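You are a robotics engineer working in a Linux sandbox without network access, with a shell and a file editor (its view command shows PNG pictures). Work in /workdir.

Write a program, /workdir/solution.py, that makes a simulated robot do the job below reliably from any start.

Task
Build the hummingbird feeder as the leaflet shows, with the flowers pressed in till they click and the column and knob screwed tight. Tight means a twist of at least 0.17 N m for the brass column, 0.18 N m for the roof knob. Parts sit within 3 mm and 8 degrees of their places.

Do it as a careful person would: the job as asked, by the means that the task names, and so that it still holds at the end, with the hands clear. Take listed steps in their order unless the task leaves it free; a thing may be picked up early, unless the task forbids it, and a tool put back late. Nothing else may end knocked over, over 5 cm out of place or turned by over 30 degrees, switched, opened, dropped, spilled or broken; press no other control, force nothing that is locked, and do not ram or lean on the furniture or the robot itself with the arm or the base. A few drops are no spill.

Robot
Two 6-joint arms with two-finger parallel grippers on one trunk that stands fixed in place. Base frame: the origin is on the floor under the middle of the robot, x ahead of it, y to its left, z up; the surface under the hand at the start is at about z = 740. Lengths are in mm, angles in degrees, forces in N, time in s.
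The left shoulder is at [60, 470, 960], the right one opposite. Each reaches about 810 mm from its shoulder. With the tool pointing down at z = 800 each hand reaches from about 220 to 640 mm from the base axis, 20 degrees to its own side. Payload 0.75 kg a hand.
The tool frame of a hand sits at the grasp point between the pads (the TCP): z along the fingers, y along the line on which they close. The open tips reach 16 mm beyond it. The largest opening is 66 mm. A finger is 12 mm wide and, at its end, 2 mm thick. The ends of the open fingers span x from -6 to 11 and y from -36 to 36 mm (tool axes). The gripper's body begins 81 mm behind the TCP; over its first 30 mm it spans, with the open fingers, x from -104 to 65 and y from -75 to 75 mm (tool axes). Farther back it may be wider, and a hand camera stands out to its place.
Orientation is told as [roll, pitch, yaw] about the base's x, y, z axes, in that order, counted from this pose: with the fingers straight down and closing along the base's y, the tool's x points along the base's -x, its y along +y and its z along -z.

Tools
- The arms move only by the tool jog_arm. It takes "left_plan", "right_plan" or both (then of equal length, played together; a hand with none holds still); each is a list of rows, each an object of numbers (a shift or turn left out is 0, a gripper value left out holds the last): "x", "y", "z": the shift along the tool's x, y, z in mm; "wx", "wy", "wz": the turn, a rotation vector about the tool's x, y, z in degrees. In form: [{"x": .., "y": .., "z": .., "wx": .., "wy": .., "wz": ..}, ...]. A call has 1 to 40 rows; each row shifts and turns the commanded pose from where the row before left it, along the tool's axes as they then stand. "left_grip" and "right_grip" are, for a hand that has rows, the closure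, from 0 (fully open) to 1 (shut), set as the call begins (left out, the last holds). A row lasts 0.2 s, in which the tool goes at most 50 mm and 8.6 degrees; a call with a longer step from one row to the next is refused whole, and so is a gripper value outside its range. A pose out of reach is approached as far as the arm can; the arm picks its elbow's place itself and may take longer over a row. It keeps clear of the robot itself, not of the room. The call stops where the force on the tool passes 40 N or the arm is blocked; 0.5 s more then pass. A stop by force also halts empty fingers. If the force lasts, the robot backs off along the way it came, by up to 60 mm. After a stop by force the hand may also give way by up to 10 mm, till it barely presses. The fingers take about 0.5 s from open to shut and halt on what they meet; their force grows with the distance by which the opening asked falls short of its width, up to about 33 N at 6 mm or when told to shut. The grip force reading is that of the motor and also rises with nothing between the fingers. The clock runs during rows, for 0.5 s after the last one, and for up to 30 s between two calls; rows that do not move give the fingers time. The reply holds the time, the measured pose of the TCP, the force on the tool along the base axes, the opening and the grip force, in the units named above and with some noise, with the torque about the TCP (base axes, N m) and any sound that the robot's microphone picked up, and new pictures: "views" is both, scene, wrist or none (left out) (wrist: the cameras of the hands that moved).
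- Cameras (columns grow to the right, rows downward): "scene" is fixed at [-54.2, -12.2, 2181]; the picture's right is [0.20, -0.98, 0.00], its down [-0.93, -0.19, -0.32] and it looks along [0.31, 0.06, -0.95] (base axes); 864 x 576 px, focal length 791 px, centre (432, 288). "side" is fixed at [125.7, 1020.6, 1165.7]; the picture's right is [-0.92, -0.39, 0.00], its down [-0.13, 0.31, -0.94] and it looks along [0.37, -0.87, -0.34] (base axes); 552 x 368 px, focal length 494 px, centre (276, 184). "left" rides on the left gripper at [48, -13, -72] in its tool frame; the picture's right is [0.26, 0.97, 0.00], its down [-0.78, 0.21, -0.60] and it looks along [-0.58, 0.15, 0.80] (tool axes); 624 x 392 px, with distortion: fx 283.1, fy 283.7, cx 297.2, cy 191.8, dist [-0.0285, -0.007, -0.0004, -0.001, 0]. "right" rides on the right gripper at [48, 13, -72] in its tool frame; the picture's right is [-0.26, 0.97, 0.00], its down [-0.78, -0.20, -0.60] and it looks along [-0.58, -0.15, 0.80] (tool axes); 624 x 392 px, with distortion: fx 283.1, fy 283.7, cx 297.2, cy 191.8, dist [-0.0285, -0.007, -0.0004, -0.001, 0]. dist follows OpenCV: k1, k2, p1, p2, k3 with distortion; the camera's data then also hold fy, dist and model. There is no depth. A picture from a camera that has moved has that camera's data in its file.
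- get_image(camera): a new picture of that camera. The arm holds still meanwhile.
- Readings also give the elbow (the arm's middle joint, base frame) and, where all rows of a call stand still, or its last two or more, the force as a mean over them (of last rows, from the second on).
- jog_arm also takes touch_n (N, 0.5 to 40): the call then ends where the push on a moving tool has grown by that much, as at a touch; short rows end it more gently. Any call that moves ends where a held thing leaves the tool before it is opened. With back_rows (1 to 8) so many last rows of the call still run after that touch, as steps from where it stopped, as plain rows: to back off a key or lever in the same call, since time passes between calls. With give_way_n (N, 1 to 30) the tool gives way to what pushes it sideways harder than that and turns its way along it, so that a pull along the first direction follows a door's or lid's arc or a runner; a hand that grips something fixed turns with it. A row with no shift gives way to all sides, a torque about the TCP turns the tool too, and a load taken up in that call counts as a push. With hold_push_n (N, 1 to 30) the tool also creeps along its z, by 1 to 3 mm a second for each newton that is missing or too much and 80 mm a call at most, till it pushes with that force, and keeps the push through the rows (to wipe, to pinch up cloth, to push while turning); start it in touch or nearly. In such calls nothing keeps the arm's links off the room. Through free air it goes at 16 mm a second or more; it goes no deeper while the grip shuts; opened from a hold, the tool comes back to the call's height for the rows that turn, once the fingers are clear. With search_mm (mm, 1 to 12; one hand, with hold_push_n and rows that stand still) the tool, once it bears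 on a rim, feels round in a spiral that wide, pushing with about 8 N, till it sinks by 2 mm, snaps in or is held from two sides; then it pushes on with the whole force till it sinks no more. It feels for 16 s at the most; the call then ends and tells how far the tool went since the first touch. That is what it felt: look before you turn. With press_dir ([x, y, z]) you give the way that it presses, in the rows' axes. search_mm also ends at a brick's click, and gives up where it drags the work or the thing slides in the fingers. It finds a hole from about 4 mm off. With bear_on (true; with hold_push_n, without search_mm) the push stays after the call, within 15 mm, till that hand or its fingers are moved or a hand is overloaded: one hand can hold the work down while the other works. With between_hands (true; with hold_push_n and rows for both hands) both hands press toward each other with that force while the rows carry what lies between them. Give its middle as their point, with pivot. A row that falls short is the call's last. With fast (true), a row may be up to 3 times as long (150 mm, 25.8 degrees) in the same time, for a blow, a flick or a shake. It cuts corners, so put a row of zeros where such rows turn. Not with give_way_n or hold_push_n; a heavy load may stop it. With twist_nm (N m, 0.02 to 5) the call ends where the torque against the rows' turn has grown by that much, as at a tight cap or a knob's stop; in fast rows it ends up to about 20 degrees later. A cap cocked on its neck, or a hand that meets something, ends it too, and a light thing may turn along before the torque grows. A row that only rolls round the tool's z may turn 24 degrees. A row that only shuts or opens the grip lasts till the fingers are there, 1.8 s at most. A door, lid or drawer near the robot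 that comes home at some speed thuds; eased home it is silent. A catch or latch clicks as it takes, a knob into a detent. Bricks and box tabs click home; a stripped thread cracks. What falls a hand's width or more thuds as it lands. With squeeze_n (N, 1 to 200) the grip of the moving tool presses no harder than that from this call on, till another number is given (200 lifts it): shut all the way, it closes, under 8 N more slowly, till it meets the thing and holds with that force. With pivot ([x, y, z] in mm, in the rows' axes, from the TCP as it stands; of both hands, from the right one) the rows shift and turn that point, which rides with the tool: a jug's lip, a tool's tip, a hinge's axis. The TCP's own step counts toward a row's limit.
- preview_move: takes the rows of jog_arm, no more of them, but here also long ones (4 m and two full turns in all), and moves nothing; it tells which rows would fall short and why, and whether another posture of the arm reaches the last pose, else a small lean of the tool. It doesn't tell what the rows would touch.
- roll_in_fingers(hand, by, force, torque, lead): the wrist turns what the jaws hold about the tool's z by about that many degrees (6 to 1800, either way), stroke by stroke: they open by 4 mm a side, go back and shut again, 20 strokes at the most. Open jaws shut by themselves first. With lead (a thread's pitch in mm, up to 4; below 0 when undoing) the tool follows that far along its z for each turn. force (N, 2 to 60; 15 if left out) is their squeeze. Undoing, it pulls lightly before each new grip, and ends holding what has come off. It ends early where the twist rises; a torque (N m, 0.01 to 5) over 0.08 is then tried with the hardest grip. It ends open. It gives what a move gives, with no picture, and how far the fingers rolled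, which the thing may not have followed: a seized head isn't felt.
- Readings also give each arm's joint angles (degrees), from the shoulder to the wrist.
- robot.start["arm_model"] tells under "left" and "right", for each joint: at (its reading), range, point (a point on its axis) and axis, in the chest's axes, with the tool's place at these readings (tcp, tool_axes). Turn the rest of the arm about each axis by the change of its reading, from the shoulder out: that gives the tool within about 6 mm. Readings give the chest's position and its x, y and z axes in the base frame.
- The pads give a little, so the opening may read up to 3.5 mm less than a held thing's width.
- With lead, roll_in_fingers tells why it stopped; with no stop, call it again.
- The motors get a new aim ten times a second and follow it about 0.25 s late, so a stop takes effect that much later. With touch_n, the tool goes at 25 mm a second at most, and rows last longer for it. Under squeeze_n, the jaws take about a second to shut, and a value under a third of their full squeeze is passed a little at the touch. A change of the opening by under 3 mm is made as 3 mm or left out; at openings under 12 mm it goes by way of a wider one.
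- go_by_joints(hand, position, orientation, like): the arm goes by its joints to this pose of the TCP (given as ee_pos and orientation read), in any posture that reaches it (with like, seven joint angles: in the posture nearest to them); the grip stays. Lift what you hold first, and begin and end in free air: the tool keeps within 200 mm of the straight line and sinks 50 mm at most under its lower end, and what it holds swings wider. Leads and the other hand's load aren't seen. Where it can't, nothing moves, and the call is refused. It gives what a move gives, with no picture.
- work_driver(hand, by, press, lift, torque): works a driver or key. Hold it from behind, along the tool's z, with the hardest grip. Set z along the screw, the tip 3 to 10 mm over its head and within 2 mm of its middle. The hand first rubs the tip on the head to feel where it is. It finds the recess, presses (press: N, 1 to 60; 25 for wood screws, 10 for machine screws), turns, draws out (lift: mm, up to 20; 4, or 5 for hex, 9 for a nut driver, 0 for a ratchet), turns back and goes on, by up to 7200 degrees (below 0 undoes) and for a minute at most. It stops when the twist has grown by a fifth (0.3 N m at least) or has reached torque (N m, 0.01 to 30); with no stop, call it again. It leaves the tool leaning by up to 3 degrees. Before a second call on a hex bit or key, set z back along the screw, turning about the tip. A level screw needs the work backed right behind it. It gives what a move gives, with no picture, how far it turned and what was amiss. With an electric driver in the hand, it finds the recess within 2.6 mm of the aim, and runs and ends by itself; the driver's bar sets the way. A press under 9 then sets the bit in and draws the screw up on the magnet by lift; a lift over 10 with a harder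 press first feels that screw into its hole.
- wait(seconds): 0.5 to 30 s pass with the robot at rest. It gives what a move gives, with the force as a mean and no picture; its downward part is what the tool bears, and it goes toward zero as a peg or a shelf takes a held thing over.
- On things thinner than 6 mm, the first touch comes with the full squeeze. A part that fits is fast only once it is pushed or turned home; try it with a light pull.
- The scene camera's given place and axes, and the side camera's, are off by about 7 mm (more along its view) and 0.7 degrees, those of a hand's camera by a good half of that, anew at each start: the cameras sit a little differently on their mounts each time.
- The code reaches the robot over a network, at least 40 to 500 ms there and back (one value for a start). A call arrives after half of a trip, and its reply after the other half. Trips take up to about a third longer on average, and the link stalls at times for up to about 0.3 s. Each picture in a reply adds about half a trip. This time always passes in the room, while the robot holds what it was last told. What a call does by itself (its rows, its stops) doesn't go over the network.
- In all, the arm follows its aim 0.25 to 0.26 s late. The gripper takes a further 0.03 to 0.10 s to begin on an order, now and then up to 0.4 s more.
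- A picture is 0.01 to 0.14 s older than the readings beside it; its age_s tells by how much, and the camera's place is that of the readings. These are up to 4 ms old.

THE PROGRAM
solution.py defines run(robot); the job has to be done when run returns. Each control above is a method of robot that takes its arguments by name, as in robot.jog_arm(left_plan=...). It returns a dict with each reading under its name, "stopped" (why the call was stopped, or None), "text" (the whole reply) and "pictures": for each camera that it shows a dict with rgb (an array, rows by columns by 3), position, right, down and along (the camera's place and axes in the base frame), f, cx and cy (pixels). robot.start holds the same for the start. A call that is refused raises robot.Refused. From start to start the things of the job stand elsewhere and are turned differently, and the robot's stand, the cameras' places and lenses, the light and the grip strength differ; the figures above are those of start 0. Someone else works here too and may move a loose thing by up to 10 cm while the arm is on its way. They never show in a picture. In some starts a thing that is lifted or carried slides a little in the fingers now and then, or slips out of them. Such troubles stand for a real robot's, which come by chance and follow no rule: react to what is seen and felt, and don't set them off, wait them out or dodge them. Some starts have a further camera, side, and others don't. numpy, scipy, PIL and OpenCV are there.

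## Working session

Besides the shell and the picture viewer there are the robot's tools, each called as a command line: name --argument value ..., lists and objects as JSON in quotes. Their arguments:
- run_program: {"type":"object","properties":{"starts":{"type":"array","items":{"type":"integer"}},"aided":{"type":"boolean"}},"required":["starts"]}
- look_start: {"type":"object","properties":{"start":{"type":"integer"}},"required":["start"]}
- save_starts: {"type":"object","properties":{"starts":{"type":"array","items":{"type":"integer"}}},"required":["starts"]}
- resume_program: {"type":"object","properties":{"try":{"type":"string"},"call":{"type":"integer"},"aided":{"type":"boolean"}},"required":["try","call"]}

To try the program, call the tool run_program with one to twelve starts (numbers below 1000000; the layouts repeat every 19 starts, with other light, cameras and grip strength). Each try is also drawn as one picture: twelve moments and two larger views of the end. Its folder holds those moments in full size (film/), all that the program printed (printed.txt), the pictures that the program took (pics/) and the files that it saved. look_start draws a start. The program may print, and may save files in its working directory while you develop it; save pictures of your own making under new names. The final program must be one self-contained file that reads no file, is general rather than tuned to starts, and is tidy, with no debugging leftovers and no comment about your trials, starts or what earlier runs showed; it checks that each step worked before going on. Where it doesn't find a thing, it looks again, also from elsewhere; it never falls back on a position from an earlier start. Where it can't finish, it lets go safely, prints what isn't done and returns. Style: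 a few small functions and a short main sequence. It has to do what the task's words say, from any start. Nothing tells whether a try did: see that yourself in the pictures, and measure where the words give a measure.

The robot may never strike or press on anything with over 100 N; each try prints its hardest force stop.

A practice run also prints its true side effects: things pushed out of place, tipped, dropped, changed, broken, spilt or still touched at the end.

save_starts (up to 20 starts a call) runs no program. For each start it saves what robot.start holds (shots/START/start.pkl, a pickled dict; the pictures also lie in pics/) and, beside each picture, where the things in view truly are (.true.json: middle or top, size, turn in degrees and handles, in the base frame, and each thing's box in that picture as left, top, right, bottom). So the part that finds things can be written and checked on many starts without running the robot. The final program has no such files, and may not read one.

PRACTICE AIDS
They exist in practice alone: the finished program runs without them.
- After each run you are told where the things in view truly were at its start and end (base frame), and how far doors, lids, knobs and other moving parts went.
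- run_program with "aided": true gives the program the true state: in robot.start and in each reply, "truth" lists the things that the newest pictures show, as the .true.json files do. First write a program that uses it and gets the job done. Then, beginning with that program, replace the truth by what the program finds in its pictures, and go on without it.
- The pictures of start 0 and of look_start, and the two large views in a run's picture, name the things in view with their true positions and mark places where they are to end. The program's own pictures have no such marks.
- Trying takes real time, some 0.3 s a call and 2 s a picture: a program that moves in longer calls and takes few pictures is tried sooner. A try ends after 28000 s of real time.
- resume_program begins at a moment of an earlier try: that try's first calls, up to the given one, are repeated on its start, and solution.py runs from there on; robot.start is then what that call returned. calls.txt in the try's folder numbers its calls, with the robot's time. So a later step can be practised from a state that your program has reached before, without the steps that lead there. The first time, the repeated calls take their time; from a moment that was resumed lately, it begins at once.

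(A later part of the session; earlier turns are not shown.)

run_program --starts '[21,24,25,27,28,29,30,34,37,39,41,45]' --aided true

```text
start 21: the program ran to its end; ended at 1737 s after 883 calls; force stops 0; side effects: none; picture: runs/046_start21/film.png
truly, at the start (base frame, mm): feeder foot middle [519.0, 43.0, 824.0], turned -88.0 degrees; ant moat middle [359.0, 263.0, 757.0], turned -88.0 degrees; bamboo spacer middle [349.0, 101.0, 757.0], turned -77.0 degrees; perch ring middle [475.0, 461.0, 750.0], turned -135.0 degrees; nectar basin middle [544.0, 235.0, 754.0], turned -89.0 degrees; feeder cover middle [536.0, -114.0, 750.0], turned -93.0 degrees; feeder roof middle [542.0, -273.0, 757.0], turned -88.0 degrees; feeder flower middle [355.0, 171.0, 753.0], turned -95.0 degrees; feeder flower middle [339.0, -14.0, 753.0], turned -51.0 degrees; feeder flower middle [551.0, -380.0, 753.0], turned 5.0 degrees; feeder flower middle [343.0, -135.0, 753.0], turned -60.0 degrees; brass column middle [360.0, -217.0, 752.0], turned 17.0 degrees; roof knob middle [375.0, -368.0, 755.0], turned -140.0 degrees; shaft cap middle [435.0, -441.0, 758.0], turned -90.0 degrees; crab trap leaflet middle [731.0, -157.0, 873.0], turned 90.0 degrees; steel thumb nut middle [435.0, -511.0, 757.0], turned -90.0 degrees
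truly, at the end (base frame, mm): feeder foot middle [415.0, 95.0, 824.0], turned -142.0 degrees; ant moat middle [416.0, 95.0, 775.0], turned -142.0 degrees; bamboo spacer middle [415.0, 96.0, 809.0], turned -14.0 degrees; perch ring middle [415.0, 95.0, 836.0], turned 122.0 degrees; nectar basin middle [415.0, 95.0, 860.0], turned -146.0 degrees; feeder cover middle [415.0, 95.0, 884.0], turned -147.0 degrees; feeder roof middle [415.0, 95.0, 949.0], turned 13.0 degrees; feeder flower middle [451.0, 119.0, 880.0], turned -148.0 degrees; feeder flower middle [439.0, 59.0, 880.0], turned -116.0 degrees; feeder flower middle [379.0, 71.0, 880.0], turned -60.0 degrees; feeder flower middle [391.0, 131.0, 882.0], turned -37.0 degrees; brass column middle [415.0, 95.0, 936.0], turned 175.0 degrees; roof knob middle [415.0, 95.0, 981.0], turned -5.0 degrees; shaft cap middle [435.0, -441.0, 758.0], turned -90.0 degrees; steel thumb nut middle [435.0, -511.0, 757.0], turned -90.0 degrees; little crank middle [500.0, -529.0, 781.0], turned -90.0 degrees
Trouble: something keeps the fingers from the flower
Trouble: something keeps the fingers from the flower
The feeder is built.

start 24: the program ran to its end; ended at 1437 s after 858 calls; force stops 0; side effects: none; picture: runs/046_start24/film.png
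truly, at the start (base frame, mm): feeder foot middle [434.0, -41.0, 824.0], turned -100.0 degrees; ant moat middle [346.0, 162.0, 757.0], turned -179.0 degrees; bamboo spacer middle [334.0, 71.0, 757.0], turned 30.0 degrees; perch ring middle [473.0, 312.0, 750.0], turned -101.0 degrees; nectar basin middle [503.0, 118.0, 754.0], turned -90.0 degrees; feeder cover middle [495.0, -200.0, 750.0], turned -90.0 degrees; feeder roof middle [493.0, -388.0, 757.0], turned -96.0 degrees; feeder flower middle [324.0, -224.0, 753.0], turned 29.0 degrees; feeder flower middle [303.0, -132.0, 753.0], turned -54.0 degrees; feeder flower middle [307.0, -458.0, 753.0], turned 178.0 degrees; feeder flower middle [404.0, -200.0, 749.0], turned 104.0 degrees; brass column middle [290.0, -317.0, 751.0], turned 58.0 degrees; roof knob middle [304.0, -10.0, 755.0], turned -173.0 degrees; shaft cap middle [385.0, -541.0, 758.0], turned -90.0 degrees; hummingbird feeder leaflet middle [681.0, 170.0, 873.0], turned -91.0 degrees; crab trap leaflet middle [681.0, -257.0, 873.0], turned 90.0 degrees
truly, at the end (base frame, mm): feeder foot middle [371.0, -68.0, 824.0], turned -153.0 degrees; ant moat middle [371.0, -67.0, 775.0], turned 116.0 degrees; bamboo spacer middle [371.0, -67.0, 809.0], turned 45.0 degrees; perch ring middle [371.0, -68.0, 836.0], turned -70.0 degrees; nectar basin middle [371.0, -68.0, 860.0], turned -156.0 degrees; feeder cover middle [371.0, -68.0, 884.0], turned -156.0 degrees; feeder roof middle [371.0, -68.0, 949.0], turned -63.0 degrees; feeder flower middle [410.0, -51.0, 880.0], turned 84.0 degrees; feeder flower middle [354.0, -29.0, 880.0], turned -40.0 degrees; feeder flower middle [332.0, -86.0, 880.0], turned 143.0 degrees; feeder flower middle [388.0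, -108.0, 880.0], turned -120.0 degrees; brass column middle [371.0, -68.0, 936.0], turned -92.0 degrees; roof knob middle [371.0, -68.0, 981.0], turned -28.0 degrees; shaft cap middle [385.0, -541.0, 758.0], turned -90.0 degrees; steel thumb nut middle [385.0, -611.0, 757.0], turned -90.0 degrees; little crank middle [450.0, -629.0, 781.0], turned -90.0 degrees
Trouble: something keeps the fingers from the cover
The feeder is built.

start 25: the program ran to its end; ended at 445 s after 117 calls; force stops 0; side effects: none; picture: runs/046_start25/film.png
truly, at the start (base frame, mm): feeder foot middle [489.0, 13.0, 824.0], turned -95.0 degrees; ant moat middle [361.0, 149.0, 757.0], turned -160.0 degrees; bamboo spacer middle [305.0, 254.0, 757.0], turned 72.0 degrees; perch ring middle [473.0, 332.0, 750.0], turned -91.0 degrees; nectar basin middle [504.0, 161.0, 754.0], turned -92.0 degrees; feeder cover middle [495.0, -150.0, 750.0], turned -90.0 degrees; feeder roof middle [498.0, -317.0, 757.0], turned -90.0 degrees; feeder flower middle [301.0, -444.0, 753.0], turned -31.0 degrees; feeder flower middle [379.0, 19.0, 753.0], turned 26.0 degrees; feeder flower middle [297.0, 0.0, 753.0], turned 113.0 degrees; feeder flower middle [294.0, -104.0, 753.0], turned 156.0 degrees; brass column middle [388.0, -88.0, 751.0], turned -5.0 degrees; roof knob middle [301.0, -225.0, 755.0], turned -31.0 degrees; hummingbird feeder leaflet middle [679.0, 217.0, 873.0], turned -90.0 degrees; shaft cap middle [385.0, -491.0, 758.0], turned -90.0 degrees; crab trap leaflet middle [681.0, -207.0, 873.0], turned 90.0 degrees
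truly, at the end (base frame, mm): feeder foot middle [489.0, 13.0, 824.0], turned -95.0 degrees; ant moat middle [361.0, 149.0, 757.0], turned -160.0 degrees; bamboo spacer middle [305.0, 254.0, 757.0], turned 72.0 degrees; perch ring middle [473.0, 332.0, 750.0], turned -91.0 degrees; nectar basin middle [504.0, 161.0, 754.0], turned -92.0 degrees; feeder cover middle [495.0, -150.0, 750.0], turned -90.0 degrees; feeder roof middle [498.0, -317.0, 757.0], turned -90.0 degrees; feeder flower middle [301.0, -444.0, 753.0], turned -31.0 degrees; feeder flower middle [379.0, 19.0, 753.0], turned 26.0 degrees; feeder flower middle [297.0, 0.0, 753.0], turned 113.0 degrees; feeder flower middle [294.0, -104.0, 753.0], turned 156.0 degrees; brass column middle [388.0, -88.0, 751.0], turned -5.0 degrees; roof knob middle [301.0, -225.0, 755.0], turned -31.0 degrees; shaft cap middle [385.0, -491.0, 758.0], turned -90.0 degrees; steel thumb nut middle [385.0, -561.0, 757.0], turned -90.0 degrees; little crank middle [450.0, -579.0, 781.0], turned -90.0 degrees
Giving up, as not all parts were found. Not done: foot, ant moat, spacer, perch ring, basin, cover, flower, fl

start 27: the program ran to its end; ended at 1373 s after 808 calls; force stops 0; side effects: none; picture: runs/046_start27/film.png
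truly, at the start (base frame, mm): feeder foot middle [511.0, 51.0, 824.0], turned -100.0 degrees; ant moat middle [349.0, 163.0, 757.0], turned -89.0 degrees; bamboo spacer middle [381.0, 247.0, 757.0], turned -44.0 degrees; perch ring middle [427.0, 459.0, 750.0], turned 10.0 degrees; nectar basin middle [500.0, 211.0, 754.0], turned -85.0 degrees; feeder cover middle [537.0, -106.0, 750.0], turned -95.0 degrees; feeder roof middle [544.0, -275.0, 757.0], turned -89.0 degrees; feeder flower middle [362.0, -111.0, 753.0], turned -173.0 degrees; feeder flower middle [346.0, -415.0, 753.0], turned -80.0 degrees; feeder flower middle [336.0, -246.0, 753.0], turned -26.0 degrees; feeder flower middle [360.0, 61.0, 753.0], turned -103.0 degrees; brass column middle [350.0, -313.0, 751.0], turned -156.0 degrees; roof knob middle [440.0, -278.0, 763.0], turned -178.0 degrees; shaft cap middle [435.0, -441.0, 758.0], turned -90.0 degrees; steel thumb nut middle [435.0, -511.0, 757.0], turned -90.0 degrees; little crank middle [500.0, -529.0, 781.0], turned -90.0 degrees
truly, at the end (base frame, mm): feeder foot middle [379.0, 55.0, 824.0], turned 131.0 degrees; ant moat middle [378.0, 55.0, 775.0], turned -49.0 degrees; bamboo spacer middle [379.0, 54.0, 809.0], turned -44.0 degrees; perch ring middle [379.0, 55.0, 836.0], turned -50.0 degrees; nectar basin middle [379.0, 55.0, 860.0], turned -144.0 degrees; feeder cover middle [379.0, 55.0, 884.0], turned -56.0 degrees; feeder roof middle [379.0, 55.0, 949.0], turned -26.0 degrees; feeder flower middle [415.0, 79.0, 880.0], turned 126.0 degrees; feeder flower middle [403.0, 19.0, 880.0], turned 171.0 degrees; feeder flower middle [343.0, 31.0, 880.0], turned 48.0 degrees; feeder flower middle [355.0, 91.0, 880.0], turned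 -26.0 degrees; brass column middle [379.0, 55.0, 936.0], turned 155.0 degrees; roof knob middle [379.0, 55.0, 981.0], turned 73.0 degrees; shaft cap middle [435.0, -441.0, 758.0], turned -90.0 degrees; steel thumb nut middle [435.0, -511.0, 757.0], turned -90.0 degrees; little crank middle [500.0, -529.0, 781.0], turned -90.0 degrees
The feeder is built.

start 28: the program ran to its end; ended at 1556 s after 942 calls; force stops 0; side effects: none; picture: runs/046_start28/film.png
truly, at the start (base frame, mm): feeder foot middle [469.0, -82.0, 824.0], turned -93.0 degrees; ant moat middle [304.0, 55.0, 757.0], turned 13.0 degrees; bamboo spacer middle [290.0, -222.0, 757.0], turned -133.0 degrees; perch ring middle [486.0, 227.0, 750.0], turned -91.0 degrees; nectar basin middle [482.0, 69.0, 754.0], turned -87.0 degrees; feeder cover middle [481.0, -240.0, 750.0], turned -1.0 degrees; feeder roof middle [485.0, -416.0, 757.0], turned -95.0 degrees; feeder flower middle [294.0, -127.0, 753.0], turned -47.0 degrees; feeder flower middle [288.0, -335.0, 753.0], turned 20.0 degrees; feeder flower middle [289.0, -401.0, 753.0], turned 166.0 degrees; feeder flower middle [356.0, -104.0, 753.0], turned -172.0 degrees; brass column middle [332.0, -508.0, 751.0], turned -2.0 degrees; roof knob middle [325.0, -52.0, 755.0], turned -179.0 degrees; hummingbird feeder leaflet middle [679.0, 117.0, 873.0], turned -90.0 degrees; crab trap leaflet middle [681.0, -307.0, 873.0], turned 90.0 degrees; shaft cap middle [385.0, -591.0, 758.0], turned -90.0 degrees
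truly, at the end (base frame, mm): feeder foot middle [409.0, 97.0, 824.0], turned -144.0 degrees; ant moat middle [410.0, 96.0, 775.0], turned -55.0 degrees; bamboo spacer middle [409.0, 97.0, 809.0], turned 152.0 degrees; perch ring middle [409.0, 97.0, 836.0], turned -148.0 degrees; nectar basin middle [409.0, 97.0, 860.0], turned -52.0 degrees; feeder cover middle [409.0, 97.0, 884.0], turned -52.0 degrees; feeder roof middle [409.0, 97.0, 949.0], turned -166.0 degrees; feeder flower middle [443.0, 123.0, 880.0], turned -27.0 degrees; feeder flower middle [383.0, 130.0, 880.0], turned -129.0 degrees; feeder flower middle [376.0, 70.0, 880.0], turned -34.0 degrees; feeder flower middle [436.0, 63.0, 880.0], turned 173.0 degrees; brass column middle [409.0, 97.0, 936.0], turned 105.0 degrees; roof knob middle [409.0, 97.0, 981.0], turned 29.0 degrees; shaft cap middle [385.0, -591.0, 758.0], turned -90.0 degrees; steel thumb nut middle [385.0, -661.0, 757.0], turned -90.0 degrees; steering oar middle [570.0, 566.0, 782.0], turned -90.0 degrees
Trouble: something keeps the fingers from the flower
The feeder is built.

start 29: the program ran to its end; ended at 1993 s after 898 calls; force stops 0; side effects: none; picture: runs/046_start29/film.png
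truly, at the start (base frame, mm): feeder foot middle [382.0, 4.0, 824.0], turned -169.0 degrees; ant moat middle [377.0, 153.0, 757.0], turned 57.0 degrees; bamboo spacer middle [366.0, 248.0, 757.0], turned -138.0 degrees; perch ring middle [501.0, 331.0, 750.0], turned -90.0 degrees; nectar basin middle [542.0, 103.0, 754.0], turned -77.0 degrees; feeder cover middle [525.0, -156.0, 750.0], turned -86.0 degrees; feeder roof middle [549.0, -314.0, 757.0], turned -91.0 degrees; feeder flower middle [388.0, -342.0, 753.0], turned -167.0 degrees; feeder flower middle [559.0, -42.0, 753.0], turned -85.0 degrees; feeder flower middle [340.0, -306.0, 753.0], turned 6.0 degrees; feeder flower middle [343.0, -221.0, 753.0], turned -94.0 degrees; brass column middle [404.0, -403.0, 751.0], turned 161.0 degrees; roof knob middle [359.0, -142.0, 755.0], turned 77.0 degrees; hummingbird feeder leaflet middle [729.0, 217.0, 873.0], turned -90.0 degrees
truly, at the end (base frame, mm): feeder foot middle [382.0, 82.0, 824.0], turned -168.0 degrees; ant moat middle [382.0, 83.0, 775.0], turned 13.0 degrees; bamboo spacer middle [382.0, 82.0, 809.0], turned -145.0 degrees; perch ring middle [382.0, 82.0, 836.0], turned -172.0 degrees; nectar basin middle [382.0, 82.0, 860.0], turned -84.0 degrees; feeder cover middle [382.0, 82.0, 884.0], turned -174.0 degrees; feeder roof middle [382.0, 82.0, 949.0], turned -20.0 degrees; feeder flower middle [339.0, 78.0, 880.0], turned -86.0 degrees; feeder flower middle [386.0, 39.0, 880.0], turned -83.0 degrees; feeder flower middle [378.0, 125.0, 880.0], turned 62.0 degrees; feeder flower middle [425.0, 86.0, 880.0], turned -22.0 degrees; brass column middle [382.0, 82.0, 936.0], turned -147.0 degrees; roof knob middle [382.0, 82.0, 981.0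], turned 158.0 degrees; shaft cap middle [435.0, -491.0, 758.0], turned -90.0 degrees; steel thumb nut middle [435.0, -561.0, 757.0], turned -90.0 degrees; little crank middle [500.0, -579.0, 781.0], turned -90.0 degrees
Trouble: something keeps the fingers from the knob
Trouble: the knob is not where it was
The feeder is built.

start 30: the program ran to its end; ended at 1419 s after 825 calls; force stops 0; side effects: none; picture: runs/046_start30/film.png
truly, at the start (base frame, mm): feeder foot middle [478.0, -79.0, 824.0], turned -68.0 degrees; ant moat middle [330.0, 67.0, 757.0], turned -163.0 degrees; bamboo spacer middle [296.0, -264.0, 757.0], turned 80.0 degrees; perch ring middle [422.0, 325.0, 750.0], turned -36.0 degrees; nectar basin middle [474.0, 122.0, 754.0], turned 171.0 degrees; feeder cover middle [480.0, -240.0, 750.0], turned -89.0 degrees; feeder roof middle [496.0, -405.0, 757.0], turned -88.0 degrees; feeder flower middle [389.0, -472.0, 761.0], turned 139.0 degrees; feeder flower middle [345.0, -104.0, 753.0], turned 13.0 degrees; feeder flower middle [306.0, -162.0, 753.0], turned 38.0 degrees; feeder flower middle [303.0, -486.0, 753.0], turned 27.0 degrees; brass column middle [415.0, -518.0, 751.0], turned 73.0 degrees; roof knob middle [313.0, -322.0, 755.0], turned -179.0 degrees; hummingbird feeder leaflet middle [679.0, 117.0, 873.0], turned -90.0 degrees; crab trap leaflet middle [681.0, -307.0, 873.0], turned 90.0 degrees; shaft cap middle [385.0, -591.0, 758.0], turned -90.0 degrees
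truly, at the end (base frame, mm): feeder foot middle [409.0, -91.0, 824.0], turned -150.0 degrees; ant moat middle [408.0, -92.0, 775.0], turned 30.0 degrees; bamboo spacer middle [408.0, -92.0, 809.0], turned -74.0 degrees; perch ring middle [409.0, -92.0, 836.0], turned -153.0 degrees; nectar basin middle [408.0, -91.0, 860.0], turned -153.0 degrees; feeder cover middle [409.0, -92.0, 884.0], turned 26.0 degrees; feeder roof middle [409.0, -92.0, 949.0], turned -138.0 degrees; feeder flower middle [427.0, -130.0, 880.0], turned 76.0 degrees; feeder flower middle [370.0, -110.0, 880.0], turned -3.0 degrees; feeder flower middle [390.0, -53.0, 880.0], turned 113.0 degrees; feeder flower middle [447.0, -73.0, 880.0], turned -96.0 degrees; brass column middle [409.0, -91.0, 936.0], turned 54.0 degrees; roof knob middle [409.0, -91.0, 981.0], turned 106.0 degrees; shaft cap middle [385.0, -591.0, 758.0], turned -90.0 degrees; steering oar middle [570.0, 566.0, 782.0], turned -90.0 degrees; steel thumb nut middle [385.0, -661.0, 757.0], turned -90.0 degrees
The feeder is built.

start 34: the program did not end by itself; ended at 106 s after 38 calls; force stops 0; side effects: none; picture: runs/046_start34/film.png
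truly, at the start (base frame, mm): feeder foot middle [520.0, -48.0, 824.0], turned -89.0 degrees; ant moat middle [342.0, 121.0, 757.0], turned 55.0 degrees; bamboo spacer middle [382.0, 16.0, 757.0], turned 23.0 degrees; perch ring middle [471.0, 301.0, 750.0], turned -180.0 degrees; nectar basin middle [506.0, 127.0, 754.0], turned -156.0 degrees; feeder cover middle [538.0, -207.0, 750.0], turned -96.0 degrees; feeder roof middle [516.0, -386.0, 757.0], turned 123.0 degrees; feeder flower middle [423.0, -47.0, 753.0], turned 134.0 degrees; feeder flower middle [349.0, -57.0, 753.0], turned 116.0 degrees; feeder flower middle [352.0, -197.0, 753.0], turned -132.0 degrees; feeder flower middle [426.0, -121.0, 753.0], turned 108.0 degrees; brass column middle [370.0, -273.0, 751.0], turned 178.0 degrees; roof knob middle [340.0, -350.0, 755.0], turned -107.0 degrees; hummingbird feeder leaflet middle [729.0, 167.0, 873.0], turned -90.0 degrees; shaft cap middle [435.0, -541.0, 758.0], turned -90.0 degrees
truly, at the end (base frame, mm): feeder foot middle [520.0, -48.0, 824.0], turned -89.0 degrees; ant moat middle [342.0, 121.0, 757.0], turned 55.0 degrees; bamboo spacer middle [382.0, 16.0, 757.0], turned 23.0 degrees; perch ring middle [471.0, 301.0, 750.0], turned -180.0 degrees; nectar basin middle [506.0, 127.0, 754.0], turned -156.0 degrees; feeder cover middle [538.0, -207.0, 750.0], turned -96.0 degrees; feeder roof middle [516.0, -386.0, 757.0], turned 123.0 degrees; feeder flower middle [423.0, -47.0, 753.0], turned 134.0 degrees; feeder flower middle [349.0, -57.0, 753.0], turned 116.0 degrees; feeder flower middle [352.0, -197.0, 753.0], turned -132.0 degrees; feeder flower middle [426.0, -121.0, 753.0], turned 108.0 degrees; brass column middle [370.0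, -273.0, 751.0], turned 178.0 degrees; roof knob middle [340.0, -350.0, 755.0], turned -107.0 degrees; shaft cap middle [435.0, -541.0, 758.0], turned -90.0 degrees; steel thumb nut middle [435.0, -611.0, 757.0], turned -90.0 degrees; little crank middle [500.0, -629.0, 781.0], turned -90.0 degrees

start 37: the program ran to its end; ended at 1869 s after 1002 calls; force stops 0; side effects: none; picture: runs/046_start37/film.png
truly, at the start (base frame, mm): feeder foot middle [481.0, -4.0, 824.0], turned -94.0 degrees; ant moat middle [320.0, 222.0, 757.0], turned -49.0 degrees; bamboo spacer middle [336.0, 55.0, 757.0], turned 56.0 degrees; perch ring middle [469.0, 404.0, 750.0], turned -78.0 degrees; nectar basin middle [480.0, 200.0, 754.0], turned -64.0 degrees; feeder cover middle [503.0, -150.0, 750.0], turned -87.0 degrees; feeder roof middle [501.0, -338.0, 757.0], turned -89.0 degrees; feeder flower middle [320.0, -313.0, 753.0], turned -122.0 degrees; feeder flower middle [311.0, -387.0, 753.0], turned -71.0 degrees; feeder flower middle [291.0, -106.0, 753.0], turned -160.0 degrees; feeder flower middle [343.0, -51.0, 753.0], turned -35.0 degrees; brass column middle [276.0, -233.0, 751.0], turned -34.0 degrees; roof knob middle [284.0, -50.0, 755.0], turned -170.0 degrees; shaft cap middle [385.0, -491.0, 758.0], turned -90.0 degrees; crab trap leaflet middle [681.0, -207.0, 873.0], turned 90.0 degrees
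truly, at the end (base frame, mm): feeder foot middle [353.0, 92.0, 824.0], turned -139.0 degrees; ant moat middle [353.0, 93.0, 775.0], turned -49.0 degrees; bamboo spacer middle [353.0, 92.0, 809.0], turned -56.0 degrees; perch ring middle [353.0, 91.0, 836.0], turned -141.0 degrees; nectar basin middle [353.0, 92.0, 860.0], turned -141.0 degrees; feeder cover middle [352.0, 92.0, 884.0], turned -140.0 degrees; feeder roof middle [353.0, 92.0, 949.0], turned -163.0 degrees; feeder flower middle [325.0, 125.0, 880.0], turned 38.0 degrees; feeder flower middle [319.0, 65.0, 880.0], turned 74.0 degrees; feeder flower middle [385.0, 119.0, 880.0], turned -174.0 degrees; feeder flower middle [380.0, 59.0, 880.0], turned -78.0 degrees; brass column middle [353.0, 92.0, 936.0], turned -118.0 degrees; roof knob middle [353.0, 92.0, 981.0], turned 144.0 degrees; shaft cap middle [385.0, -491.0, 758.0], turned -90.0 degrees; steel thumb nut middle [385.0, -561.0, 757.0], turned -90.0 degrees; little crank middle [450.0, -579.0, 781.0], turned -90.0 degrees
Trouble: the feeder is not where it was
Trouble: the right hand was stopped: stopped in row 9 (right hand): the held thing left the tool; the commande
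Trouble: the right hand was stopped: stopped in row 4 (right hand): the held thing left the tool; the commande
Trouble: the right hand was stopped: stopped in row 6 (right hand): the held thing left the tool; the commande
The feeder is built.

start 39: the program ran to its end; ended at 1526 s after 871 calls; force stops 0; side effects: none; picture: runs/046_start39/film.png
truly, at the start (base frame, mm): feeder foot middle [457.0, 11.0, 824.0], turned -98.0 degrees; ant moat middle [325.0, 238.0, 757.0], turned -18.0 degrees; bamboo spacer middle [305.0, -146.0, 757.0], turned 97.0 degrees; perch ring middle [478.0, 327.0, 750.0], turned -90.0 degrees; nectar basin middle [496.0, 157.0, 754.0], turned -90.0 degrees; feeder cover middle [483.0, -152.0, 750.0], turned -15.0 degrees; feeder roof middle [484.0, -337.0, 757.0], turned -90.0 degrees; feeder flower middle [331.0, 46.0, 753.0], turned -153.0 degrees; feeder flower middle [284.0, -349.0, 753.0], turned 155.0 degrees; feeder flower middle [301.0, -62.0, 753.0], turned -137.0 degrees; feeder flower middle [391.0, 131.0, 753.0], turned 153.0 degrees; brass column middle [297.0, -251.0, 751.0], turned -1.0 degrees; roof knob middle [354.0, -75.0, 755.0], turned -75.0 degrees; crab trap leaflet middle [681.0, -207.0, 873.0], turned 90.0 degrees; shaft cap middle [385.0, -491.0, 758.0], turned -90.0 degrees; hummingbird feeder leaflet middle [679.0, 217.0, 873.0], turned -90.0 degrees
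truly, at the end (base frame, mm): feeder foot middle [361.0, 69.0, 824.0], turned -138.0 degrees; ant moat middle [361.0, 69.0, 775.0], turned 133.0 degrees; bamboo spacer middle [361.0, 68.0, 809.0], turned 110.0 degrees; perch ring middle [361.0, 69.0, 836.0], turned -140.0 degrees; nectar basin middle [361.0, 68.0, 860.0], turned -52.0 degrees; feeder cover middle [361.0, 69.0, 884.0], turned -55.0 degrees; feeder roof middle [361.0, 69.0, 949.0], turned 4.0 degrees; feeder flower middle [336.0, 104.0, 880.0], turned -175.0 degrees; feeder flower middle [385.0, 33.0, 880.0], turned 51.0 degrees; feeder flower middle [396.0, 93.0, 880.0], turned 157.0 degrees; feeder flower middle [326.0, 44.0, 880.0], turned -158.0 degrees; brass column middle [361.0, 69.0, 936.0], turned 126.0 degrees; roof knob middle [361.0, 69.0, 981.0], turned -166.0 degrees; shaft cap middle [385.0, -491.0, 758.0], turned -90.0 degrees; steel thumb nut middle [385.0, -561.0, 757.0], turned -90.0 degrees; little crank middle [450.0, -579.0, 781.0], turned -90.0 degrees
Trouble: the perch ring is not in the fingers
The feeder is built.

start 41: the program ran to its end; ended at 1366 s after 764 calls; force stops 0; side effects: none; picture: runs/046_start41/film.png
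truly, at the start (base frame, mm): feeder foot middle [425.0, 57.0, 824.0], turned -87.0 degrees; ant moat middle [381.0, 239.0, 757.0], turned -67.0 degrees; bamboo spacer middle [353.0, -84.0, 757.0], turned 77.0 degrees; perch ring middle [528.0, 377.0, 750.0], turned -90.0 degrees; nectar basin middle [522.0, 209.0, 754.0], turned -83.0 degrees; feeder cover middle [552.0, -99.0, 750.0], turned -88.0 degrees; feeder roof middle [546.0, -260.0, 757.0], turned -87.0 degrees; feeder flower middle [513.0, -367.0, 753.0], turned 158.0 degrees; feeder flower middle [334.0, -147.0, 753.0], turned -100.0 degrees; feeder flower middle [532.0, 35.0, 753.0], turned 90.0 degrees; feeder flower middle [382.0, -152.0, 749.0], turned -48.0 degrees; brass column middle [332.0, -276.0, 751.0], turned -179.0 degrees; roof knob middle [419.0, -258.0, 763.0], turned -79.0 degrees; shaft cap middle [435.0, -441.0, 758.0], turned -90.0 degrees
truly, at the end (base frame, mm): feeder foot middle [383.0, 81.0, 824.0], turned -151.0 degrees; ant moat middle [382.0, 81.0, 775.0], turned 118.0 degrees; bamboo spacer middle [382.0, 81.0, 809.0], turned 30.0 degrees; perch ring middle [383.0, 81.0, 836.0], turned -149.0 degrees; nectar basin middle [383.0, 81.0, 860.0], turned -156.0 degrees; feeder cover middle [383.0, 81.0, 884.0], turned -68.0 degrees; feeder roof middle [383.0, 81.0, 949.0], turned 4.0 degrees; feeder flower middle [367.0, 121.0, 880.0], turned -127.0 degrees; feeder flower middle [423.0, 97.0, 880.0], turned 24.0 degrees; feeder flower middle [343.0, 65.0, 880.0], turned 155.0 degrees; brass column middle [383.0, 81.0, 936.0], turned 155.0 degrees; roof knob middle [383.0, 81.0, 981.0], turned 92.0 degrees; shaft cap middle [435.0, -441.0, 758.0], turned -90.0 degrees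; steel thumb nut middle [435.0, -511.0, 757.0], turned -90.0 degrees; little crank middle [500.0, -529.0, 781.0], turned -90.0 degrees; steel thumb nut middle [435.0, -581.0, 757.0], turned -90.0 degrees
The feeder is built.

start 45: the program ran to its end; ended at 2152 s after 1027 calls; force stops 0; side effects: none; picture: runs/046_start45/film.png
truly, at the start (base frame, mm): feeder foot middle [445.0, 58.0, 824.0], turned -97.0 degrees; ant moat middle [323.0, 246.0, 757.0], turned 138.0 degrees; bamboo spacer middle [294.0, 4.0, 757.0], turned 87.0 degrees; perch ring middle [481.0, 375.0, 750.0], turned -93.0 degrees; nectar basin middle [481.0, 212.0, 754.0], turned -88.0 degrees; feeder cover middle [474.0, -97.0, 750.0], turned -84.0 degrees; feeder roof middle [488.0, -267.0, 757.0], turned -90.0 degrees; feeder flower middle [412.0, -373.0, 753.0], turned -111.0 degrees; feeder flower middle [341.0, 130.0, 753.0], turned -51.0 degrees; feeder flower middle [293.0, -332.0, 753.0], turned 60.0 degrees; feeder flower middle [331.0, 57.0, 753.0], turned -155.0 degrees; brass column middle [312.0, -232.0, 752.0], turned 163.0 degrees; roof knob middle [492.0, -375.0, 755.0], turned 178.0 degrees; shaft cap middle [385.0, -441.0, 758.0], turned -90.0 degrees; steel thumb nut middle [385.0, -511.0, 757.0], turned -90.0 degrees; little crank middle [450.0, -529.0, 781.0], turned -90.0 degrees
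truly, at the end (base frame, mm): feeder foot middle [390.0, 81.0, 824.0], turned -140.0 degrees; ant moat middle [390.0, 82.0, 775.0], turned 129.0 degrees; bamboo spacer middle [390.0, 80.0, 809.0], turned 6.0 degrees; perch ring middle [390.0, 81.0, 836.0], turned -146.0 degrees; nectar basin middle [390.0, 81.0, 860.0], turned -56.0 degrees; feeder cover middle [390.0, 81.0, 884.0], turned -145.0 degrees; feeder roof middle [390.0, 81.0, 949.0], turned 28.0 degrees; feeder flower middle [354.0, 57.0, 880.0], turned 6.0 degrees; feeder flower middle [414.0, 46.0, 880.0], turned 79.0 degrees; feeder flower middle [365.0, 117.0, 880.0], turned -27.0 degrees; feeder flower middle [425.0, 106.0, 880.0], turned 91.0 degrees; brass column middle [390.0, 81.0, 936.0], turned -90.0 degrees; roof knob middle [390.0, 81.0, 981.0], turned -61.0 degrees; shaft cap middle [385.0, -441.0, 758.0], turned -90.0 degrees; steel thumb nut middle [385.0, -511.0, 757.0], turned -90.0 degrees; little crank middle [450.0, -529.0, 781.0], turned -90.0 degrees
Trouble: the flower is not in the fingers
Trouble: something keeps the fingers from the flower
Trouble: something keeps the fingers from the flower
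Trouble: something keeps the fingers from the flower
The feeder is built.
```

```bash
cd /workdir; ls; ls runs | tail -30; wc -l src/*
```

```text
__pycache__
arm.py
build.py
core.py
dev.py
dev2.py
devkit.py
dump.py
ed.py
exp.py
final.py
fn.sh
geo.py
gfit.py
lg.sh
lib0.py
mont.py
old
pics
pk.py
plot.py
pv.py
runs
shots
solution.py
src
start0
sw.py
t1.py
t10.py
t11.py
t12.py
t13.py
t14.py
t15.py
t16.py
t17.py
t18.py
t19.py
t2.py
t20.py
t21.py
t22.py
t23.py
t24.py
t25.py
t26.py
t27.py
t28.py
t29.py
t3.py
t30.py
t31.py
t32.py
t33.py
t34.py
t35.py
t36.py
t37.py
t38.py
t39.py
t39b.py
t4.py
t40.py
t41.py
t42.py
t43.py
t44.py
t45.py
t46.py
t5.py
t6.py
t7.py
t8.py
t9.py
v
044_start15
044_start17
044_start18
044_start19
044_start33
044_start6
044_start8
044_start9
045_start20
045_start21
045_start22
045_start23
045_start24
045_start26
045_start31
045_start32
045_start35
045_start36
046_start21
046_start24
046_start25
046_start27
046_start28
046_start29
046_start30
046_start34
046_start37
046_start39
046_start41
046_start45
      0 src/__pycache__
    204 src/a_geometry.py
    284 src/b_vision.py
    202 src/c_arm.py
     94 src/d_parts.py
    193 src/d_search.py
    202 src/e_paths.py
    242 src/f_job.py
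    264 src/g_steps.py
    182 src/h_build.py
   1867 totalwc: src/__pycache__: Is a directory
```

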